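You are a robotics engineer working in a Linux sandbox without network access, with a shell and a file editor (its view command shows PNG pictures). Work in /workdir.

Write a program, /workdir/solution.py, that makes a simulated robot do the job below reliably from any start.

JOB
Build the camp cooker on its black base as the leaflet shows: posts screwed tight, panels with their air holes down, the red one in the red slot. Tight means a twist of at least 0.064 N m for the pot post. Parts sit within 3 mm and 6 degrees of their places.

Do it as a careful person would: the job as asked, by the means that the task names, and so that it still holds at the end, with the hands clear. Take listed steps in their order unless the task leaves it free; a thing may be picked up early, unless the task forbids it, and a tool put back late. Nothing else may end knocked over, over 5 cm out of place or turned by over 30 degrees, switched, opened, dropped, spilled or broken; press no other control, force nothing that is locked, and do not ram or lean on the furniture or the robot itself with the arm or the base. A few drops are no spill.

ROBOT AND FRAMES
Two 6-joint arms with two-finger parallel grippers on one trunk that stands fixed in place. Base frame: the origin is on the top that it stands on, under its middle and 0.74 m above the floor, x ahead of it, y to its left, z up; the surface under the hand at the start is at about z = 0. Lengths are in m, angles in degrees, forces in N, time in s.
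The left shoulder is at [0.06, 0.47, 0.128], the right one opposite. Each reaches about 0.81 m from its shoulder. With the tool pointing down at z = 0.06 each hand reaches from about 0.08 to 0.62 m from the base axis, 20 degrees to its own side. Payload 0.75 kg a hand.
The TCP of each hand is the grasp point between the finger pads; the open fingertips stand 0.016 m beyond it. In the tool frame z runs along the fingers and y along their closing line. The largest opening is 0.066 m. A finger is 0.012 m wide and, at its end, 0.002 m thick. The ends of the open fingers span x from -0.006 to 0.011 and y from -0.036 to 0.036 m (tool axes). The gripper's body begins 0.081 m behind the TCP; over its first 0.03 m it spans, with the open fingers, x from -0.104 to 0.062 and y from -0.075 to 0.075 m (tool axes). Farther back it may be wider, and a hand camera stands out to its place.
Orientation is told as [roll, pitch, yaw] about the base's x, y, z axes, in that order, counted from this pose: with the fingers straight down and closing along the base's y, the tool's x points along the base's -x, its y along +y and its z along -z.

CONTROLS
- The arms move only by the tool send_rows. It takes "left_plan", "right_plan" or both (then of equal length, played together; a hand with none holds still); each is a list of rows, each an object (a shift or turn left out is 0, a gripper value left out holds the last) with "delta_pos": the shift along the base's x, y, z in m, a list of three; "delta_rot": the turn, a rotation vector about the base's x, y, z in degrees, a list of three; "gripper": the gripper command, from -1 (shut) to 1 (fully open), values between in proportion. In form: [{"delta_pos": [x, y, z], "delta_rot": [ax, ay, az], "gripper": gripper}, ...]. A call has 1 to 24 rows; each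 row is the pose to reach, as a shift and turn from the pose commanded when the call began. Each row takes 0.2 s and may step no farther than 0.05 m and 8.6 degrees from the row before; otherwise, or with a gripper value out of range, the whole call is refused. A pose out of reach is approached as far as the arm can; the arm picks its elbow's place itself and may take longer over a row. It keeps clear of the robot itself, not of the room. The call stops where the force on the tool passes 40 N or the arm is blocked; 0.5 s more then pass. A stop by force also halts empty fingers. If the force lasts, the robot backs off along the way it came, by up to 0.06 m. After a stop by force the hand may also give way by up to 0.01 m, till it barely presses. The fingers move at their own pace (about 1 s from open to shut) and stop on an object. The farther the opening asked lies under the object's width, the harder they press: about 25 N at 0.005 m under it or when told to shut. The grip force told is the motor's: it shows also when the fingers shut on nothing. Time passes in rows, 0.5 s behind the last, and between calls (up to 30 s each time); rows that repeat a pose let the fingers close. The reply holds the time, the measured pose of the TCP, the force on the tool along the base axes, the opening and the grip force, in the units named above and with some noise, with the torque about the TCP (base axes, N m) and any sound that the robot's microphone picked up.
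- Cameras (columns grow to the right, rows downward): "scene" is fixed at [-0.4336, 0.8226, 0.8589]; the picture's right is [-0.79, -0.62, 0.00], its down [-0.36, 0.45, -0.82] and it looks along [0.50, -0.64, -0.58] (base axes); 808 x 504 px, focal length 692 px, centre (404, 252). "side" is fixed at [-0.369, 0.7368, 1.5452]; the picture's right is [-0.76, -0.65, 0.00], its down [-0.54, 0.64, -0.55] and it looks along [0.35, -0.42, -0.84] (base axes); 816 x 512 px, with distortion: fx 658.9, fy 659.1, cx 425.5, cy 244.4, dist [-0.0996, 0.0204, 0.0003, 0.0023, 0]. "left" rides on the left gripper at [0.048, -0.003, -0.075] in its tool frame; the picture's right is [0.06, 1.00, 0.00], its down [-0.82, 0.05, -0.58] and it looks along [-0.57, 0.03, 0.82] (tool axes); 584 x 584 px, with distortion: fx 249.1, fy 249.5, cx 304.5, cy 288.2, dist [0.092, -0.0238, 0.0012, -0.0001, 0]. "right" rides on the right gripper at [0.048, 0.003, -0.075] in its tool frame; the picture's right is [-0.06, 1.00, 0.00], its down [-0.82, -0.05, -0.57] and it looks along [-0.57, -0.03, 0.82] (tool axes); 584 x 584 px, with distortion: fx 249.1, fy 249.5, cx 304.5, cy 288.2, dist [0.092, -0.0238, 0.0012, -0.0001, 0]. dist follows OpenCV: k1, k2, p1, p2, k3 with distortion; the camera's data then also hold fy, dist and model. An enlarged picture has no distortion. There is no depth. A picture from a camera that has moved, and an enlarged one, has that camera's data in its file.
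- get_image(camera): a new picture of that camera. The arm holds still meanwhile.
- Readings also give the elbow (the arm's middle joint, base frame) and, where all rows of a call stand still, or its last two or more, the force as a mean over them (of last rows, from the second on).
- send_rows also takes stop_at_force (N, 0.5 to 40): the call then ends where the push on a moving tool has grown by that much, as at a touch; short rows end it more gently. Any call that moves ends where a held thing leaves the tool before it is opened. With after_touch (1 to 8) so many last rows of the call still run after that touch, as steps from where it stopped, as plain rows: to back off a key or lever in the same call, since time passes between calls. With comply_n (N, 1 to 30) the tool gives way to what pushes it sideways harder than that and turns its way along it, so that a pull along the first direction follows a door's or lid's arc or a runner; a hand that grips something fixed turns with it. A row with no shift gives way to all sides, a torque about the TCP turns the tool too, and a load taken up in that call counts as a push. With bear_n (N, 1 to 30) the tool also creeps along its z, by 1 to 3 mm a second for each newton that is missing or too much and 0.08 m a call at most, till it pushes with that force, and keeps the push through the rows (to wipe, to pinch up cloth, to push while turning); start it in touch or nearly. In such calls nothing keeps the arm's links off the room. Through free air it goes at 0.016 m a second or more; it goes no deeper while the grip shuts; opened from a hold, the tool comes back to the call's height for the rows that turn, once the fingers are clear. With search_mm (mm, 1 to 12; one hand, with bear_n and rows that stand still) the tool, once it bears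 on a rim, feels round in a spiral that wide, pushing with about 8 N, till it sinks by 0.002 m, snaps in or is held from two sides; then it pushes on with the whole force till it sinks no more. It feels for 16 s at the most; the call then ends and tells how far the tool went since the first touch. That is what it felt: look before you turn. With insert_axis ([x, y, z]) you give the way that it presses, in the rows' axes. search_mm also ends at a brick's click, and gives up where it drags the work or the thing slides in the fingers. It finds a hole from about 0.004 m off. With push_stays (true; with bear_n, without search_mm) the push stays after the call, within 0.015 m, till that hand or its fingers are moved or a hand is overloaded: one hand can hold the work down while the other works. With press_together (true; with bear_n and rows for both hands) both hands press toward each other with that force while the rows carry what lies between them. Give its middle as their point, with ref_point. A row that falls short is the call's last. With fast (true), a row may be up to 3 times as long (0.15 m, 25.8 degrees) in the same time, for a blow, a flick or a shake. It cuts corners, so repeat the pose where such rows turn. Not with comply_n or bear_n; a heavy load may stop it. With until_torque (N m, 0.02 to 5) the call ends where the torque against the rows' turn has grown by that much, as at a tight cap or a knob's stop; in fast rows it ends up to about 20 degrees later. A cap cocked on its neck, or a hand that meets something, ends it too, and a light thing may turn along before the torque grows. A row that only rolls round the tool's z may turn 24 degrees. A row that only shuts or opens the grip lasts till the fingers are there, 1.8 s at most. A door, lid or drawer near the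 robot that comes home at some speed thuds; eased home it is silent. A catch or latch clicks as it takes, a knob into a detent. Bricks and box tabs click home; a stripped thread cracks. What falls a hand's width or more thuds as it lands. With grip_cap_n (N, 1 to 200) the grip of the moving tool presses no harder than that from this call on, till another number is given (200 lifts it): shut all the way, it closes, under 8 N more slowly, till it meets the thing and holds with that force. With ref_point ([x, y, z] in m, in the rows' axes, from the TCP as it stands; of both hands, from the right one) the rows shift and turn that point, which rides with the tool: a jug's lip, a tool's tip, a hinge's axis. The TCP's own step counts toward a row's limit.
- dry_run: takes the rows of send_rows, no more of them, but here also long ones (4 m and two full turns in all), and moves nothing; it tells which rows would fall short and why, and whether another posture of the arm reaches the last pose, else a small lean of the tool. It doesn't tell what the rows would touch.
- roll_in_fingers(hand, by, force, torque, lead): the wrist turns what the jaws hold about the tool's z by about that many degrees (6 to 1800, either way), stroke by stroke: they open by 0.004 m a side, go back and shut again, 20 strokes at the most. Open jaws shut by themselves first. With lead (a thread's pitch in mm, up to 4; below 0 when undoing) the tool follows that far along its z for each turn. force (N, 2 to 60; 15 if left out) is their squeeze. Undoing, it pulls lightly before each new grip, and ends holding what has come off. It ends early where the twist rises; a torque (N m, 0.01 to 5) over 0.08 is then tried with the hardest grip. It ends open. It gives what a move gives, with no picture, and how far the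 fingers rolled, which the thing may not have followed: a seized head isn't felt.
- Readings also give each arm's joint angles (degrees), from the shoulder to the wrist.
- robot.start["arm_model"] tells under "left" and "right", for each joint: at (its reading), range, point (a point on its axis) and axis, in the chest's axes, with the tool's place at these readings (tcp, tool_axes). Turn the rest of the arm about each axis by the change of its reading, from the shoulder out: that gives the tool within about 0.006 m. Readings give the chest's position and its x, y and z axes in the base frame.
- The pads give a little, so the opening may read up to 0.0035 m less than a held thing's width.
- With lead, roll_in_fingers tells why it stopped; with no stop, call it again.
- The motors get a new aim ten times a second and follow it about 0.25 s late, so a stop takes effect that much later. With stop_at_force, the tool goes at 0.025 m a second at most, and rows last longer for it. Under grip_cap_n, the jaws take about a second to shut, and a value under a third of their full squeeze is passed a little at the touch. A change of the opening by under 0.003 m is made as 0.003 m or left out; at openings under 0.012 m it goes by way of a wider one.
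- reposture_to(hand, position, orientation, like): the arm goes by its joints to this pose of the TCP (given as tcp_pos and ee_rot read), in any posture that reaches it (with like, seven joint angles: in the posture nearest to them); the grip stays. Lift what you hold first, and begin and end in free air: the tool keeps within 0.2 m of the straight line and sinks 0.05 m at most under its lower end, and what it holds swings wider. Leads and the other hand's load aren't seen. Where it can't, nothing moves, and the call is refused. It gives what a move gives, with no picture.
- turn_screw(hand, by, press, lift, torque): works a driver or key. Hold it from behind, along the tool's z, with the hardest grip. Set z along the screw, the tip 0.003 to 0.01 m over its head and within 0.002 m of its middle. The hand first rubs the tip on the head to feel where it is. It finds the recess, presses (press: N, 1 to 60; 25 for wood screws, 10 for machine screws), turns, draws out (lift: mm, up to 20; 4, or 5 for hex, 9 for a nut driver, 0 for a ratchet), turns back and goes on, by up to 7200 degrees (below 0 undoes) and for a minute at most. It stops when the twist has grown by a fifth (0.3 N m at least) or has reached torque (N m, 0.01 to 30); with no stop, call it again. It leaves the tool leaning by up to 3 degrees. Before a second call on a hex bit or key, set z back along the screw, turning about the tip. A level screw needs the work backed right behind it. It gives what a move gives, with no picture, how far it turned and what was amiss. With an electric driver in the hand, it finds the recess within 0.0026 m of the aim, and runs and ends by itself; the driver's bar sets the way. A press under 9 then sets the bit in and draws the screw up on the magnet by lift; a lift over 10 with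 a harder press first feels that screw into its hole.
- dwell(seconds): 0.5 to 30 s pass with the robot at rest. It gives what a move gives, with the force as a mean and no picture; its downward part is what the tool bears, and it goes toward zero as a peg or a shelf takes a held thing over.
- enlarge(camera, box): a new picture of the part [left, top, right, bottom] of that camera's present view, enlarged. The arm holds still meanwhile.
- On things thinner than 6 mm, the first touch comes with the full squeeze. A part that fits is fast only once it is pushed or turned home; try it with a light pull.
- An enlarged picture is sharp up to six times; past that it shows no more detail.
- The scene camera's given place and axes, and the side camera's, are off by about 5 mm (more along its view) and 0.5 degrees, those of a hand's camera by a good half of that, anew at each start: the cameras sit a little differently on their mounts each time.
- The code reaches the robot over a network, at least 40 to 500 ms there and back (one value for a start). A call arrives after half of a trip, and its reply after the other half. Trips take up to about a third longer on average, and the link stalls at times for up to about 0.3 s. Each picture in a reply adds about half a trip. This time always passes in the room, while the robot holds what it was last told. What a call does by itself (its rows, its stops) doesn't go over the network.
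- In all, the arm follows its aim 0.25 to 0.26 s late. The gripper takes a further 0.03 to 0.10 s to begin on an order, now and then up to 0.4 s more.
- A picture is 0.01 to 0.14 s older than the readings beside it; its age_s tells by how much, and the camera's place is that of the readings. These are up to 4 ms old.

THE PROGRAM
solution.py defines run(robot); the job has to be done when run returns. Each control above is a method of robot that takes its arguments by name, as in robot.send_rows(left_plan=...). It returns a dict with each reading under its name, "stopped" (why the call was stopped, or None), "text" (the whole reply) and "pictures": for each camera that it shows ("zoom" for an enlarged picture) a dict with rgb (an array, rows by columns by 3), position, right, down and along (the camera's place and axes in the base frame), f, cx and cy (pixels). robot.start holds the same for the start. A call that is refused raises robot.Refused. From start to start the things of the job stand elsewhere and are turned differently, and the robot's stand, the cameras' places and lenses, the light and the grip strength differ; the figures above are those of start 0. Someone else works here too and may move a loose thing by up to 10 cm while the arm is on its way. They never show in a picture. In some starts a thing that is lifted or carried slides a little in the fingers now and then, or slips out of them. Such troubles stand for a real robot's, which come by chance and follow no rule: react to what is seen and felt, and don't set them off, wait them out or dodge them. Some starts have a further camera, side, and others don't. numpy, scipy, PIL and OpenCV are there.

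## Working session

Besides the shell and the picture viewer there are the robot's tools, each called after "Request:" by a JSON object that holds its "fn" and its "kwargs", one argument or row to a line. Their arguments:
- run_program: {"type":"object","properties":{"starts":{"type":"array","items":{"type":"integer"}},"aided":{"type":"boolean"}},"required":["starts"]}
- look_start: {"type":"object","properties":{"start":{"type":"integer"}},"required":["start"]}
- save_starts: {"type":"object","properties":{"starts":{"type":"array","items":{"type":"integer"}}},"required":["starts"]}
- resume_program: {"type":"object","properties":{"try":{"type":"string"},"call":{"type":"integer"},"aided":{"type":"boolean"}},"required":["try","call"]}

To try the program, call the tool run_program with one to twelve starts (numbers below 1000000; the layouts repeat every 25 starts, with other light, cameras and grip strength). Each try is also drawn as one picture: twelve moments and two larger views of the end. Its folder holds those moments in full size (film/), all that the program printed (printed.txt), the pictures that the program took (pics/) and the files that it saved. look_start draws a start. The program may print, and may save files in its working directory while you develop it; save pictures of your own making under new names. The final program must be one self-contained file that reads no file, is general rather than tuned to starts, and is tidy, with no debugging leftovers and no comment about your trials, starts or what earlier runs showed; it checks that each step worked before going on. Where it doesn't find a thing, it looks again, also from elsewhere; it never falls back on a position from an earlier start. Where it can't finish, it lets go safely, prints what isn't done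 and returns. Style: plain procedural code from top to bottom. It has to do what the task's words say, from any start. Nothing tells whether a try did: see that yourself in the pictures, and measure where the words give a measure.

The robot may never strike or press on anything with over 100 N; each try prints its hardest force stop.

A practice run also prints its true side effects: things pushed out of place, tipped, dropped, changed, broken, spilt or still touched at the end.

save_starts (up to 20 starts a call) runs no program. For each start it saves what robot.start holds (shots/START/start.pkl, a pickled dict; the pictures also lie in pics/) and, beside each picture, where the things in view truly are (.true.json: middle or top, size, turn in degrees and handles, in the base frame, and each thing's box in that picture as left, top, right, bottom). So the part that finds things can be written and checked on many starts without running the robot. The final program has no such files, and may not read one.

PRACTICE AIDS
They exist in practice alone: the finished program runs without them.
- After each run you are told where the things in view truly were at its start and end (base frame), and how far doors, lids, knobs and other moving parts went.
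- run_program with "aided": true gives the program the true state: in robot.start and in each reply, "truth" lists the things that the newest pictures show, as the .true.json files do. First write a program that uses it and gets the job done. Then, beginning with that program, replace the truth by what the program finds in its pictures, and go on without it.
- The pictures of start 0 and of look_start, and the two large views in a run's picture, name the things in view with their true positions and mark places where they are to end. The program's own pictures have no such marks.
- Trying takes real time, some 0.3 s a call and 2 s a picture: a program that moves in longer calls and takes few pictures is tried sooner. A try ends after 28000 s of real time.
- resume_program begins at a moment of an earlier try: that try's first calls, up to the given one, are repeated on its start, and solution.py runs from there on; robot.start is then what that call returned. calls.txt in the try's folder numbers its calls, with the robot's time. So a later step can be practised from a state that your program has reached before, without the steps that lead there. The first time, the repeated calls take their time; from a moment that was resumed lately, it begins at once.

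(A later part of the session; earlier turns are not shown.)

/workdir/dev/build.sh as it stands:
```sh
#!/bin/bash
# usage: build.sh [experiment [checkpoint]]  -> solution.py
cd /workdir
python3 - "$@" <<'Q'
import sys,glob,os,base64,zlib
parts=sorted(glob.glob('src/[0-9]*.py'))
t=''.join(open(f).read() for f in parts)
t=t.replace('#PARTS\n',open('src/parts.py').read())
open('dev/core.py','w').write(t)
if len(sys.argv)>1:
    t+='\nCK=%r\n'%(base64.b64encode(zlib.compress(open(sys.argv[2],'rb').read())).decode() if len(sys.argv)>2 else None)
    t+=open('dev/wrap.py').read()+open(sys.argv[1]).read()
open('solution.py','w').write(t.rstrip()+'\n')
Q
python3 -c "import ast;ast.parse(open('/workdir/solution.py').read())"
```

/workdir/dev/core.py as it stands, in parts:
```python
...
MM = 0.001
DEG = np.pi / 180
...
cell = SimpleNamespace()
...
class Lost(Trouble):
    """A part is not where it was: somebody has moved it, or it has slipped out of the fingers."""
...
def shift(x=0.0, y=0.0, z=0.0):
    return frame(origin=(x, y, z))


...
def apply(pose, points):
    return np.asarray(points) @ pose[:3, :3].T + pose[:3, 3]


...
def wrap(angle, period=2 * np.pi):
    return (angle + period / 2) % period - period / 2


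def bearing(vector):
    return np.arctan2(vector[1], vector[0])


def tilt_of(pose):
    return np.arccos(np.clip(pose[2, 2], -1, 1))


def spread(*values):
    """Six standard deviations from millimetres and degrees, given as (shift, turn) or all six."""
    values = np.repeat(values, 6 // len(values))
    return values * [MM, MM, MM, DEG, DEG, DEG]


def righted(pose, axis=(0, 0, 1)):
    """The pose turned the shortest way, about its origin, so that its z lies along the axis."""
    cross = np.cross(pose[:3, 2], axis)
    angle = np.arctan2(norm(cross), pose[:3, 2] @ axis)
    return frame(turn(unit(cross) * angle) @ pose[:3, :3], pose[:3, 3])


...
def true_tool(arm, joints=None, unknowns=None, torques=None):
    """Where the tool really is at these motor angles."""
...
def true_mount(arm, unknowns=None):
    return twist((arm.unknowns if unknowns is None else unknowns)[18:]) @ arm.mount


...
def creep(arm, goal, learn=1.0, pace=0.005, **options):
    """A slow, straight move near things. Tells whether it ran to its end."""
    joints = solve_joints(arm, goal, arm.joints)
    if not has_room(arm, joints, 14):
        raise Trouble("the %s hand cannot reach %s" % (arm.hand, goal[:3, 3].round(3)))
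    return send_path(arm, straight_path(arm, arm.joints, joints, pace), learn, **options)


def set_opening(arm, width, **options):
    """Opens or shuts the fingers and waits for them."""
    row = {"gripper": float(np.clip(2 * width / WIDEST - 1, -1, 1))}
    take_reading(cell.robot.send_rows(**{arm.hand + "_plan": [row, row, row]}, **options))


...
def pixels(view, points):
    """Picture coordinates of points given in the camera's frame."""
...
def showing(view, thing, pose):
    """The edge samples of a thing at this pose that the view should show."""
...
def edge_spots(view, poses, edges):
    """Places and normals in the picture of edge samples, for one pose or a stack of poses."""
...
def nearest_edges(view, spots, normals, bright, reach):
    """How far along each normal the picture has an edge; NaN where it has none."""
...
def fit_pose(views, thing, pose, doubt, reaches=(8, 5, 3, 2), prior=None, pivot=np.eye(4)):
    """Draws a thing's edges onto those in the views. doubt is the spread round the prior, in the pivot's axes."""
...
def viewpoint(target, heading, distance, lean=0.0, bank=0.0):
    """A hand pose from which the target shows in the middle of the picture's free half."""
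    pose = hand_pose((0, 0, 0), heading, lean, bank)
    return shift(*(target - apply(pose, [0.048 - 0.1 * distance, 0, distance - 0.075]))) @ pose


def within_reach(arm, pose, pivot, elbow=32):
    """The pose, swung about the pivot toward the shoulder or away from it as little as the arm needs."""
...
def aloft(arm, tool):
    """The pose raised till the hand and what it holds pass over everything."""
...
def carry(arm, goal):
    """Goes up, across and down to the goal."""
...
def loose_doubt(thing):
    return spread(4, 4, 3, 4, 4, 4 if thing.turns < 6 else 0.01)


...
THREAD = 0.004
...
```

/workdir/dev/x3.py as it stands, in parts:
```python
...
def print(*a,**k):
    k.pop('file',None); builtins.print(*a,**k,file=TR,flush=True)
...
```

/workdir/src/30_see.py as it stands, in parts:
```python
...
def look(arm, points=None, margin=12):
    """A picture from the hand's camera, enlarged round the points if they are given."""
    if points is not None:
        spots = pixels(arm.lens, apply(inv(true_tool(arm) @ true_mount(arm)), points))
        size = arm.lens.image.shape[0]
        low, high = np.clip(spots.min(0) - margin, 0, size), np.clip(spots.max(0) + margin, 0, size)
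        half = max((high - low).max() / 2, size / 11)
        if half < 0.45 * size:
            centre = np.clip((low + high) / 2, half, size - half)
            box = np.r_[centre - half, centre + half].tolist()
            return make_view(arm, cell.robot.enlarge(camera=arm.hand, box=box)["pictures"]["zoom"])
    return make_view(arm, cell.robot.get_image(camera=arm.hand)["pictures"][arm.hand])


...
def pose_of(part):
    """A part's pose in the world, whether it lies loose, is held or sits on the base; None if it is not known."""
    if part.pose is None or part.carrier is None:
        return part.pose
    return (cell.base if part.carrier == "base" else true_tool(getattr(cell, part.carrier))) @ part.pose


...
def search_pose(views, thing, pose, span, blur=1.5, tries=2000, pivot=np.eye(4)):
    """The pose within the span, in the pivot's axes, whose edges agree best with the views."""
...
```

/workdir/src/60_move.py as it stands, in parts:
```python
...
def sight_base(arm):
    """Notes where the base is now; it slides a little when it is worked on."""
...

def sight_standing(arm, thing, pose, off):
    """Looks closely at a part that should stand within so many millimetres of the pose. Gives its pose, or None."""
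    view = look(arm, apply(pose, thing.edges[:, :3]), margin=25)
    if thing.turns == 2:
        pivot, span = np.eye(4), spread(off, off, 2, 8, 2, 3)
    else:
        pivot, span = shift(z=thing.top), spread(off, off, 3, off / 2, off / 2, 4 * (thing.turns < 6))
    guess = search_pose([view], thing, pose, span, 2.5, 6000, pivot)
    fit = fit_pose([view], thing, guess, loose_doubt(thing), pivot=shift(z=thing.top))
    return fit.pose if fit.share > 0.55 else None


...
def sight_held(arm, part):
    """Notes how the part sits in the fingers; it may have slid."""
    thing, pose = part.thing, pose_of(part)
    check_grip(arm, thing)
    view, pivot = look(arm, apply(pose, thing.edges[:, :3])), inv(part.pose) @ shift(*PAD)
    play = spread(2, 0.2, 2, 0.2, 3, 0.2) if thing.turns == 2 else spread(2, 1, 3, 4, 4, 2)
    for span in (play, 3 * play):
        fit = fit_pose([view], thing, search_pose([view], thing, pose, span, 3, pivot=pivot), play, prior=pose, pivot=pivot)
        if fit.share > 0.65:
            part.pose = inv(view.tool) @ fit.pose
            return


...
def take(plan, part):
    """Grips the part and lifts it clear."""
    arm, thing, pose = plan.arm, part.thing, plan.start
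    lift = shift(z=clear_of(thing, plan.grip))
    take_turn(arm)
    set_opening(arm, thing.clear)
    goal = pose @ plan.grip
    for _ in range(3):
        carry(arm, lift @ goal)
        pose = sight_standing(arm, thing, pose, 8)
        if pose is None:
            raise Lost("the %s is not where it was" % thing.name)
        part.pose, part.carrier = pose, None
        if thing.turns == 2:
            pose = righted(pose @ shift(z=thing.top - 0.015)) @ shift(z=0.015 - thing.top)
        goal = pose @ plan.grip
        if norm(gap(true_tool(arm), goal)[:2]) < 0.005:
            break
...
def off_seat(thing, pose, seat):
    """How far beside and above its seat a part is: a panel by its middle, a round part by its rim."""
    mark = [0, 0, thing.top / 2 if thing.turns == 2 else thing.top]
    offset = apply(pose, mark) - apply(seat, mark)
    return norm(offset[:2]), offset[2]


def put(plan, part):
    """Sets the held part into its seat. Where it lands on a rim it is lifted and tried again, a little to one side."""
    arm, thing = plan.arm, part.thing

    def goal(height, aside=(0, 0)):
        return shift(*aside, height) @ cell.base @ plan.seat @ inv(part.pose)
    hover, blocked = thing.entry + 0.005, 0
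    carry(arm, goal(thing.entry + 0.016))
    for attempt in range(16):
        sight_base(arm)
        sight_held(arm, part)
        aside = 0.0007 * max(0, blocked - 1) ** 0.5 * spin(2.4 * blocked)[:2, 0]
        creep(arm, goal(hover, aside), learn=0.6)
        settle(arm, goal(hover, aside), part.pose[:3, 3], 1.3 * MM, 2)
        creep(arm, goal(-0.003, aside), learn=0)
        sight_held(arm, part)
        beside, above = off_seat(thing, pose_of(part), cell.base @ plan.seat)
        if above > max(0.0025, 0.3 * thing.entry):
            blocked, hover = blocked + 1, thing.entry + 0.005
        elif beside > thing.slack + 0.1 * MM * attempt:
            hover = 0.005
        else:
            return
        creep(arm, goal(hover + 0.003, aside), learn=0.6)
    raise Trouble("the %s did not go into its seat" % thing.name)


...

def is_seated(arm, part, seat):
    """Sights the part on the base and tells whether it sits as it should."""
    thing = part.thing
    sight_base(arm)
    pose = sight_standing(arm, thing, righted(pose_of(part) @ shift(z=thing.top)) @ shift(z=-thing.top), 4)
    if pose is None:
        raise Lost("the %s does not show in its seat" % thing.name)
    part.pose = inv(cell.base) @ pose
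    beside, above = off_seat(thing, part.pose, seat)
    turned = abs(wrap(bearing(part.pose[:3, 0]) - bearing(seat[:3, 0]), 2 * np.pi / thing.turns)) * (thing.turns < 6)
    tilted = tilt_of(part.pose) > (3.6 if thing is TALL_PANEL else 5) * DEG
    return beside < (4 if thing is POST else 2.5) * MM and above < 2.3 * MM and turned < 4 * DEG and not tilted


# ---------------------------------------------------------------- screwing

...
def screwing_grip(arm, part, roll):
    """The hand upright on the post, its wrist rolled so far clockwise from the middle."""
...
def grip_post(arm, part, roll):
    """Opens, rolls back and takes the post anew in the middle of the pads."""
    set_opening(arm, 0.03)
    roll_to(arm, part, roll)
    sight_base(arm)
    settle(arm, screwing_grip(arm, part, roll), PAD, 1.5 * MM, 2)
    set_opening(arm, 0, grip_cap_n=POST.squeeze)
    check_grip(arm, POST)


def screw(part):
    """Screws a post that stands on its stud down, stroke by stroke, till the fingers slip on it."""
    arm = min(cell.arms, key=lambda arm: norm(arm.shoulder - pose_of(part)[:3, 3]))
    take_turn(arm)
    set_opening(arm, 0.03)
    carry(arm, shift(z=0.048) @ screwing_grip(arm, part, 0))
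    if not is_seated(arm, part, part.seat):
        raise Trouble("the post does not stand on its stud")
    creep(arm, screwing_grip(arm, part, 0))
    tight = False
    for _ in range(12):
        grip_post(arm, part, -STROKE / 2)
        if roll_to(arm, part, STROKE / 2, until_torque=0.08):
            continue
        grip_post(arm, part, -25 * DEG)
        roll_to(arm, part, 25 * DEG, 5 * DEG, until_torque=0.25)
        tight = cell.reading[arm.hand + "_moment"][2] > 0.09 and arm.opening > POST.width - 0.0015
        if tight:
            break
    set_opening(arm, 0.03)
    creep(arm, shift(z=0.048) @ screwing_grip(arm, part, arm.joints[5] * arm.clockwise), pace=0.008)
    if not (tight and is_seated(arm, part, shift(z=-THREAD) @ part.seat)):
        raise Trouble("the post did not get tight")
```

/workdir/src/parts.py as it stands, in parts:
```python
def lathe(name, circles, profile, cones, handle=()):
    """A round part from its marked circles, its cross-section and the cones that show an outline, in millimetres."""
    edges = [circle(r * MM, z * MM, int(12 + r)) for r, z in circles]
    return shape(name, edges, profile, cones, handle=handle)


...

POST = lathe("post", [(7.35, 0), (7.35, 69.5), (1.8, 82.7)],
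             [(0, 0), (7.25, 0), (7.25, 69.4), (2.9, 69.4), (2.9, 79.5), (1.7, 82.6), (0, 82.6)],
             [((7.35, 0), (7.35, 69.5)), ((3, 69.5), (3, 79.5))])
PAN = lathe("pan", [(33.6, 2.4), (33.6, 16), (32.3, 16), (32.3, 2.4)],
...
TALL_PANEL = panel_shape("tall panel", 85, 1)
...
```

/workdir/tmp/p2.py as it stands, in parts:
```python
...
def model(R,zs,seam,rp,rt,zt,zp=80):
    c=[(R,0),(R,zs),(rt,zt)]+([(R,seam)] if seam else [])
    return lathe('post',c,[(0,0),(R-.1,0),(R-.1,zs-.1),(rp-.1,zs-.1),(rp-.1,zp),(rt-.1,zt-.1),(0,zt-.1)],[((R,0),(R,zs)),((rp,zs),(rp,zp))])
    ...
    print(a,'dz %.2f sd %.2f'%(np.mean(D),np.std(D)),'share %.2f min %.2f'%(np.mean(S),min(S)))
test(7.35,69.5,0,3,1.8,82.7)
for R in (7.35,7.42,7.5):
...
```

```bash
cd /workdir && cat >> tmp/p2.py <<'Q'
print('---')
def groups(*a):
    M=model(*a); G={}
    for v,pose in cases:
        f=fit_pose([v],M,pose,spread(4,4,3,4,4,.01),(4,3,2,2),pivot=shift(z=.07))
        E=showing(v,M,f.pose); sp,nm=edge_spots(v,f.pose,E); o=nearest_edges(v,sp,nm,E[:,6],4)
        out=pixels(v,apply(inv(v.camera)@f.pose,E[:,:3]*[1.02,1.02,1]))-sp; sg=np.sign((out*nm).sum(1))
        for e,x,s in zip(E,o,sg):
            key=('flank',round(np.hypot(*e[:2])*1e3,1)) if abs(e[5])>.5 else ('circ',round(e[2]*1e3,1))
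            G.setdefault(key,[]).append(x*s)
    for k,x in G.items():
        x=np.array(x); print(k,len(x),'found %.2f'%np.isfinite(x).mean(),'in %.2f'%(abs(x)<1.2).mean(),'median %.2f'%np.nanmedian(x),np.histogram(x[np.isfinite(x)],np.arange(-4,4.1,1))[0])
groups(7.47,69.7,11,3,1.8,83)
Q
python3 tmp/p2.py | sed -n '/---/,$p'
```

```text
---
('circ', np.float64(0.0)) 222 found 0.90 in 0.79 median -0.16 [  3   0  19 106  60   6   5   0]
('circ', np.float64(69.7)) 406 found 0.98 in 0.43 median -1.26 [ 32  71 119  86  60  20   4   0]
('circ', np.float64(83.0)) 299 found 0.96 in 0.82 median 0.09 [  0   0   4 109 128  27  12   6]
('circ', np.float64(11.0)) 222 found 0.96 in 0.86 median 0.15 [  0   2   7  65 113  22   3   2]
('flank', np.float64(7.5)) 1058 found 0.98 in 0.93 median 0.02 [ 10   6  40 431 545   6   0   0]
('flank', np.float64(3.0)) 138 found 0.99 in 0.87 median 0.01 [ 1  3 10 54 63  5  1  0]
```

```bash
cd /workdir && python3 - <<'Q'
import re
def sub(f,a,b):
    t=open(f).read(); assert t.count(a)==1,(f,a,t.count(a)); open(f,'w').write(t.replace(a,b))
sub('src/parts.py','''POST = lathe("post", [(7.35, 0), (7.35, 69.5), (1.8, 82.7)],
             [(0, 0), (7.25, 0), (7.25, 69.4), (2.9, 69.4), (2.9, 79.5), (1.7, 82.6), (0, 82.6)],
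             [((7.35, 0), (7.35, 69.5)), ((3, 69.5), (3, 79.5))])''','''POST = lathe("post", [(7.45, 0), (7.45, 11), (7.27, 70), (1.8, 83)],
             [(0, 0), (7.35, 0), (7.35, 69.5), (7.17, 69.9), (2.9, 69.9), (2.9, 80), (1.7, 82.9), (0, 82.9)],
             [((7.45, 0), (7.45, 69.5)), ((3, 70), (3, 80))])''')
sub('src/30_see.py','''        spots = pixels(arm.lens, apply(inv(true_tool(arm) @ true_mount(arm)), points))
''','''        points = apply(inv(true_tool(arm) @ true_mount(arm)), points)
        spots = pixels(arm.lens, points)
''')
sub('src/30_see.py','half = max((high - low).max() / 2, size / 11)','half = max((high - low).max() / 2, size / 11, arm.lens.fx * 0.048 / norm(points.mean(0)))')
sub('src/60_move.py','''def sight_standing(arm, thing, pose, off):
    """Looks closely at a part that should stand within so many millimetres of the pose. Gives its pose, or None."""
    view = look(arm, apply(pose, thing.edges[:, :3]), margin=25)
    if thing.turns == 2:
        pivot, span = np.eye(4), spread(off, off, 2, 8, 2, 3)
    else:
        pivot, span = shift(z=thing.top), spread(off, off, 3, off / 2, off / 2, 4 * (thing.turns < 6))
    guess = search_pose([view], thing, pose, span, 2.5, 6000, pivot)
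    fit = fit_pose([view], thing, guess, loose_doubt(thing), pivot=shift(z=thing.top))
    return fit.pose if fit.share > 0.55 else None
''','''def sight_standing(arm, thing, pose, off, views):
    """Adds a close view of a part that should stand within so many millimetres of the pose. Gives its pose, or None."""
    views.append(look(arm, apply(pose, thing.edges[:, :3]), margin=25))
    if thing.turns == 2:
        pivot, span = np.eye(4), spread(off, off, 2, 8, 2, 3)
    else:
        pivot, span = shift(z=thing.top), spread(off, off, 3 * len(views), off / 2, off / 2, 1.5 * off * (thing.turns < 6))
    guess = search_pose(views, thing, pose, span, 2, 6000, pivot)
    fit = fit_pose(views, thing, guess, loose_doubt(thing), (6, 4, 3, 2), pivot=shift(z=thing.top))
    return fit.pose if fit.share > 0.55 else None


def step_aside(arm, target):
    """Moves the camera to see the target from another side."""
    ahead, now = bearing(target - arm.shoulder), bearing(-true_tool(arm)[:3, 0])
    heading = ahead - np.copysign(60 * DEG, wrap(now - ahead))
    carry(arm, aloft(arm, within_reach(arm, viewpoint(target, heading, 0.16, 10 * DEG), target)))
''')
sub('src/60_move.py','''    for span in (play, 3 * play):
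        fit = fit_pose([view], thing, search_pose([view], thing, pose, span, 3, pivot=pivot), play, prior=pose, pivot=pivot)
        if fit.share > 0.65:
            part.pose = inv(view.tool) @ fit.pose
            return
''','''    best = 0.5
    for span in (play, 4 * play):
        guess = search_pose([view], thing, pose, span, 2, pivot=pivot)
        fit = fit_pose([view], thing, guess, span, (6, 4, 3, 2), prior=pose, pivot=pivot)
        if fit.share > best:
            part.pose, best = inv(view.tool) @ fit.pose, fit.share + 0.05
        if best > 0.8:
            break
''')
sub('src/60_move.py','pose = sight_standing(arm, thing, pose, 8)','pose = sight_standing(arm, thing, pose, 8, [])')
sub('src/60_move.py','above > max(0.0025, 0.3 * thing.entry)','above > max(0.0034, 0.3 * thing.entry)')
t=open('src/60_move.py').read()
a=t.index('def is_seated'); b=t.index('# ---------------------------------------------------------------- screwing')
t=t[:a]+'''def sits_well(part, seat):
    thing = part.thing
    beside, above = off_seat(thing, part.pose, seat)
    turned = abs(wrap(bearing(part.pose[:3, 0]) - bearing(seat[:3, 0]), 2 * np.pi / thing.turns)) * (thing.turns < 6)
    tilted = tilt_of(part.pose) > (3.6 if thing is TALL_PANEL else 5) * DEG
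    return beside < 2.5 * MM and abs(above) < 2.3 * MM and turned < 4 * DEG and not tilted


def is_seated(arm, part, seat):
    """Sights the part on the base and tells whether it sits as it should; in doubt it looks from a second side too."""
    thing, views = part.thing, []
    expected = righted(pose_of(part) @ shift(z=thing.top)) @ shift(z=-thing.top)
    for off in (4, 10):
        if views:
            step_aside(arm, apply(expected, [0, 0, thing.top]))
        sight_base(arm)
        pose = sight_standing(arm, thing, expected, off, views)
        if pose is not None:
            part.pose = inv(cell.base) @ pose
            if sits_well(part, seat):
                return True
    if pose is None:
        raise Lost("the %s does not show in its seat" % thing.name)
    return False


'''+t[b:]
open('src/60_move.py','w').write(t)
sub('src/60_move.py','''    set_opening(arm, 0.03)
    creep(arm, shift(z=0.048) @ screwing_grip(arm, part, arm.joints[5] * arm.clockwise), pace=0.008)
''','''    set_opening(arm, 0.03)
    creep(arm, shift(z=0.048) @ screwing_grip(arm, part, arm.joints[5] * arm.clockwise), pace=0.008)
    part.pose = shift(z=-THREAD) @ part.seat
''')
sub('src/60_move.py','''    creep(arm, screwing_grip(arm, part, 0))
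    tight''','''    carry(arm, shift(z=0.048) @ screwing_grip(arm, part, 0))
    creep(arm, screwing_grip(arm, part, 0))
    tight''')
Q
cat > tmp/sub.py <<'Q'
def sub(f,a,b):
    f='/workdir/'+f; t=open(f).read(); assert t.count(a)==1,(f,a,t.count(a)); open(f,'w').write(t.replace(a,b))
def between(f,a,b,new):
    f='/workdir/'+f; t=open(f).read(); i=t.index(a); j=t.index(b,i) if b else len(t); open(f,'w').write(t[:i]+new+t[j:])
Q
dev/build.sh dev/x3.py; sed -i 's/^test(7.35,69.5,0,3,1.8,82.7)/model=lambda *a:POST\ntest(); sys.exit()/' tmp/p2.py; python3 tmp/p2.py
```

```text
23
() dz 0.37 sd 0.95 share 0.86 min 0.73
```

Request:
{"fn": "run_program", "kwargs": {
  "starts": [101,102,104,105],
  "aided": true
}}

```text
start 101: the program ran to its end; ended at 1390 s after 635 calls; force stops 0; side effects: none; picture: runs/028_start101/film.png
truly, at the start (base frame, m): priming pan middle [0.143, -0.043, 0.008], turned 12.0 degrees; red can stove middle [0.443, -0.225, 0.032], turned -54.0 degrees; copper filler cover middle [0.34, -0.22, 0.018], turned -90.0 degrees; pot ring middle [0.217, -0.352, 0.02], turned -160.0 degrees; blue brew pot middle [0.41, -0.36, 0.044], turned -90.0 degrees; blue brew lid middle [0.254, 0.338, 0.024], turned -74.0 degrees; low windscreen panel middle [0.4, 0.1, 0.032], turned 0.0 degrees; tall windscreen panel middle [0.4, 0.147, 0.052], turned 0.0 degrees; tall windscreen panel middle [0.4, 0.192, 0.052], turned 0.0 degrees; tall windscreen panel middle [0.4, 0.237, 0.052], turned 0.0 degrees; tall windscreen panel middle [0.4, 0.282, 0.052], turned 0.0 degrees; tall windscreen panel middle [0.4, 0.327, 0.052], turned 0.0 degrees; pot post middle [0.265, 0.095, 0.051], turned -90.0 degrees; pot post middle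 [0.265, 0.15, 0.051], turned -90.0 degrees; pot post middle [0.265, 0.205, 0.051], turned -90.0 degrees; cooker base middle [0.335, -0.055, 0.02], turned -90.0 degrees
truly, at the end (base frame, m): priming pan middle [0.333, -0.055, 0.027], turned 106.0 degrees; red can stove middle [0.334, -0.055, 0.044], turned -97.0 degrees; copper filler cover middle [0.333, -0.057, 0.07], turned -103.0 degrees; pot ring middle [0.332, -0.056, 0.1], turned -88.0 degrees; blue brew pot middle [0.41, -0.359, 0.044], turned -90.0 degrees; blue brew lid middle [0.254, 0.338, 0.024], turned -74.0 degrees; low windscreen panel middle [0.4, 0.1, 0.032], turned 0.0 degrees; tall windscreen panel middle [0.375, -0.126, 0.067], turned -150.0 degrees; tall windscreen panel middle [0.4, 0.194, 0.051], turned 0.0 degrees; tall windscreen panel middle [0.4, 0.239, 0.051], turned 0.0 degrees; tall windscreen panel middle [0.4, 0.284, 0.051], turned 0.0 degrees; tall windscreen panel middle [0.272, 0.043, 0.023], turned -148.0 degrees; pot post middle [0.31, -0.096, 0.061], turned -120.0 degrees; pot post middle [0.379, -0.054, 0.061], turned -83.0 degrees; pot post middle [0.308, -0.015, 0.061], turned -128.0 degrees; cooker base middle [0.332, -0.055, 0.02], turned -89.0 degrees
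missing ['tall panel']
 look_for stove c303 t691 [ 0.45 -0.22  0.01]
   found [429.4 -234.5 11.3] tilt 2
 look_for tall panel c488 t1052 [ 0.38 -0.12  0.03]
   found [402.6 333.8 9.6] tilt 6
 look_for tall panel c592 t1283 [0.3  0.02 0.02]
STOPPED at 10 tall panel at -60 degrees c635 t1389 Trouble('the tall panel was not found')

start 102: the program ran to its end; ended at 995 s after 567 calls; force stops 0; side effects: none; picture: runs/028_start102/film.png
truly, at the start (base frame, m): priming pan middle [0.164, -0.205, 0.013], turned 167.0 degrees; red can stove middle [0.416, -0.244, 0.032], turned -176.0 degrees; copper filler cover middle [0.346, -0.207, 0.018], turned -73.0 degrees; pot ring middle [0.241, -0.333, 0.02], turned -178.0 degrees; blue brew pot middle [0.41, -0.359, 0.044], turned -90.0 degrees; blue brew lid middle [0.175, 0.337, 0.022], turned 166.0 degrees; low windscreen panel middle [0.4, 0.1, 0.032], turned 0.0 degrees; tall windscreen panel middle [0.4, 0.148, 0.052], turned 0.0 degrees; tall windscreen panel middle [0.4, 0.193, 0.052], turned 0.0 degrees; tall windscreen panel middle [0.4, 0.238, 0.052], turned 0.0 degrees; tall windscreen panel middle [0.4, 0.283, 0.052], turned 0.0 degrees; tall windscreen panel middle [0.4, 0.328, 0.052], turned 0.0 degrees; pot post middle [0.265, 0.095, 0.051], turned -90.0 degrees; pot post middle [0.265, 0.15, 0.051], turned -90.0 degrees; pot post middle [0.265, 0.205, 0.051], turned -90.0 degrees; cooker base middle [0.335, -0.055, 0.02], turned -90.0 degrees
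truly, at the end (base frame, m): priming pan middle [0.337, -0.056, 0.027], turned -175.0 degrees; red can stove middle [0.337, -0.057, 0.044], turned 142.0 degrees; copper filler cover middle [0.337, -0.057, 0.07], turned -71.0 degrees; pot ring middle [0.335, -0.056, 0.1], turned 151.0 degrees; blue brew pot middle [0.41, -0.359, 0.044], turned -90.0 degrees; blue brew lid middle [0.174, 0.337, 0.022], turned 167.0 degrees; low windscreen panel middle [0.4, 0.1, 0.032], turned 0.0 degrees; tall windscreen panel middle [0.367, -0.226, 0.01], turned -168.0 degrees; tall windscreen panel middle [0.4, 0.195, 0.051], turned 0.0 degrees; tall windscreen panel middle [0.4, 0.24, 0.051], turned 0.0 degrees; tall windscreen panel middle [0.4, 0.285, 0.051], turned 0.0 degrees; tall windscreen panel middle [0.4, 0.33, 0.051], turned 0.0 degrees; pot post middle [0.313, -0.096, 0.061], turned -118.0 degrees; pot post middle [0.383, -0.054, 0.061], turned 159.0 degrees; pot post middle [0.312, -0.015, 0.061], turned -119.0 degrees; cooker base middle [0.336, -0.055, 0.02], turned -89.0 degrees
missing []
 look_for tall panel c523 t905 [ 0.38 -0.12  0.02]
STOPPED at 10 tall panel at -60 degrees c567 t995 Trouble('the tall panel was not found')

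start 104: the program ran to its end; ended at 355 s after 186 calls; force stops 0; side effects: none; picture: runs/028_start104/film.png
truly, at the start (base frame, m): priming pan middle [0.192, -0.039, 0.017], turned -103.0 degrees; red can stove middle [0.43, -0.17, 0.032], turned -90.0 degrees; copper filler cover middle [0.351, -0.196, 0.018], turned 154.0 degrees; pot ring middle [0.215, -0.344, 0.02], turned 143.0 degrees; blue brew pot middle [0.41, -0.31, 0.044], turned -90.0 degrees; blue brew lid middle [0.227, 0.338, 0.024], turned -76.0 degrees; low windscreen panel middle [0.4, 0.15, 0.032], turned 0.0 degrees; tall windscreen panel middle [0.4, 0.197, 0.052], turned 0.0 degrees; tall windscreen panel middle [0.4, 0.242, 0.052], turned 0.0 degrees; tall windscreen panel middle [0.4, 0.287, 0.052], turned 0.0 degrees; tall windscreen panel middle [0.4, 0.332, 0.052], turned 0.0 degrees; tall windscreen panel middle [0.4, 0.377, 0.052], turned 0.0 degrees; pot post middle [0.265, 0.145, 0.051], turned -90.0 degrees; pot post middle [0.265, 0.2, 0.051], turned -90.0 degrees; pot post middle [0.265, 0.255, 0.051], turned -90.0 degrees; cooker base middle [0.335, -0.005, 0.02], turned -90.0 degrees
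truly, at the end (base frame, m): priming pan middle [0.192, -0.039, 0.017], turned -103.0 degrees; red can stove middle [0.43, -0.17, 0.032], turned -90.0 degrees; copper filler cover middle [0.351, -0.196, 0.018], turned 154.0 degrees; pot ring middle [0.215, -0.344, 0.02], turned 143.0 degrees; blue brew pot middle [0.41, -0.31, 0.044], turned -90.0 degrees; blue brew lid middle [0.227, 0.338, 0.024], turned -76.0 degrees; low windscreen panel middle [0.4, 0.15, 0.032], turned 0.0 degrees; tall windscreen panel middle [0.4, 0.199, 0.051], turned 0.0 degrees; tall windscreen panel middle [0.4, 0.244, 0.051], turned 0.0 degrees; tall windscreen panel middle [0.4, 0.289, 0.051], turned 0.0 degrees; tall windscreen panel middle [0.4, 0.334, 0.051], turned 0.0 degrees; tall windscreen panel middle [0.4, 0.379, 0.051], turned 0.0 degrees; pot post middle [0.311, -0.046, 0.061], turned -103.0 degrees; pot post middle [0.381, -0.005, 0.065], turned -88.0 degrees; pot post middle [0.31, 0.036, 0.065], turned -104.0 degrees; green camp t-shirt middle [0.596, -0.435, 0.035], its own corners (two of the hem, then the upper outer ends) [[0.677, -0.44, 0.002], [0.601, -0.458, 0.001], [0.58, -0.336, 0.001], [0.657, -0.508, 0.003]], the middle of its top edge [0.504, -0.383, 0.002], 17% lying open
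missing ['tall panel', 'tall panel']
STOPPED at 4 tightening the post at 0 degrees c186 t355 Trouble('the left hand cannot reach [0.37 0.   0.14]')

start 105: the program ran to its end; ended at 360 s after 173 calls; force stops 0; side effects: none; picture: runs/028_start105/film.png
truly, at the start (base frame, m): priming pan middle [0.173, -0.096, 0.015], turned -22.0 degrees; red can stove middle [0.43, -0.17, 0.032], turned -90.0 degrees; copper filler cover middle [0.361, -0.147, 0.018], turned -99.0 degrees; pot ring middle [0.16, -0.241, 0.017], turned -80.0 degrees; blue brew pot middle [0.41, -0.309, 0.044], turned -90.0 degrees; blue brew lid middle [0.251, 0.375, 0.024], turned -100.0 degrees; low windscreen panel middle [0.4, 0.15, 0.032], turned 0.0 degrees; tall windscreen panel middle [0.4, 0.198, 0.052], turned 0.0 degrees; tall windscreen panel middle [0.4, 0.243, 0.052], turned 0.0 degrees; tall windscreen panel middle [0.4, 0.288, 0.052], turned 0.0 degrees; tall windscreen panel middle [0.4, 0.333, 0.052], turned 0.0 degrees; tall windscreen panel middle [0.4, 0.378, 0.052], turned 0.0 degrees; pot post middle [0.265, 0.145, 0.051], turned -90.0 degrees; pot post middle [0.265, 0.2, 0.051], turned -90.0 degrees; pot post middle [0.265, 0.255, 0.051], turned -90.0 degrees; cooker base middle [0.335, -0.005, 0.02], turned -90.0 degrees
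truly, at the end (base frame, m): priming pan middle [0.173, -0.096, 0.015], turned -22.0 degrees; red can stove middle [0.43, -0.17, 0.032], turned -90.0 degrees; copper filler cover middle [0.361, -0.147, 0.018], turned -99.0 degrees; pot ring middle [0.16, -0.241, 0.017], turned -80.0 degrees; blue brew pot middle [0.41, -0.309, 0.044], turned -90.0 degrees; blue brew lid middle [0.251, 0.375, 0.024], turned -100.0 degrees; low windscreen panel middle [0.4, 0.15, 0.032], turned 0.0 degrees; tall windscreen panel middle [0.4, 0.199, 0.051], turned 0.0 degrees; tall windscreen panel middle [0.4, 0.244, 0.051], turned 0.0 degrees; tall windscreen panel middle [0.4, 0.289, 0.051], turned 0.0 degrees; tall windscreen panel middle [0.4, 0.334, 0.051], turned 0.0 degrees; tall windscreen panel middle [0.4, 0.379, 0.051], turned 0.0 degrees; pot post middle [0.312, -0.045, 0.061], turned -90.0 degrees; pot post middle [0.382, -0.005, 0.065], turned -73.0 degrees; pot post middle [0.311, 0.036, 0.065], turned -105.0 degrees; green camp t-shirt middle [0.596, -0.435, 0.035], its own corners (two of the hem, then the upper outer ends) [[0.677, -0.439, 0.002], [0.601, -0.458, 0.001], [0.58, -0.336, 0.001], [0.657, -0.508, 0.003]], the middle of its top edge [0.504, -0.382, 0.002], 17% lying open
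missing ['ring', 'tall panel', 'tall panel']
STOPPED at 4 tightening the post at 0 degrees c173 t360 Trouble('the left hand cannot reach [ 0.39 -0.    0.14]')
```

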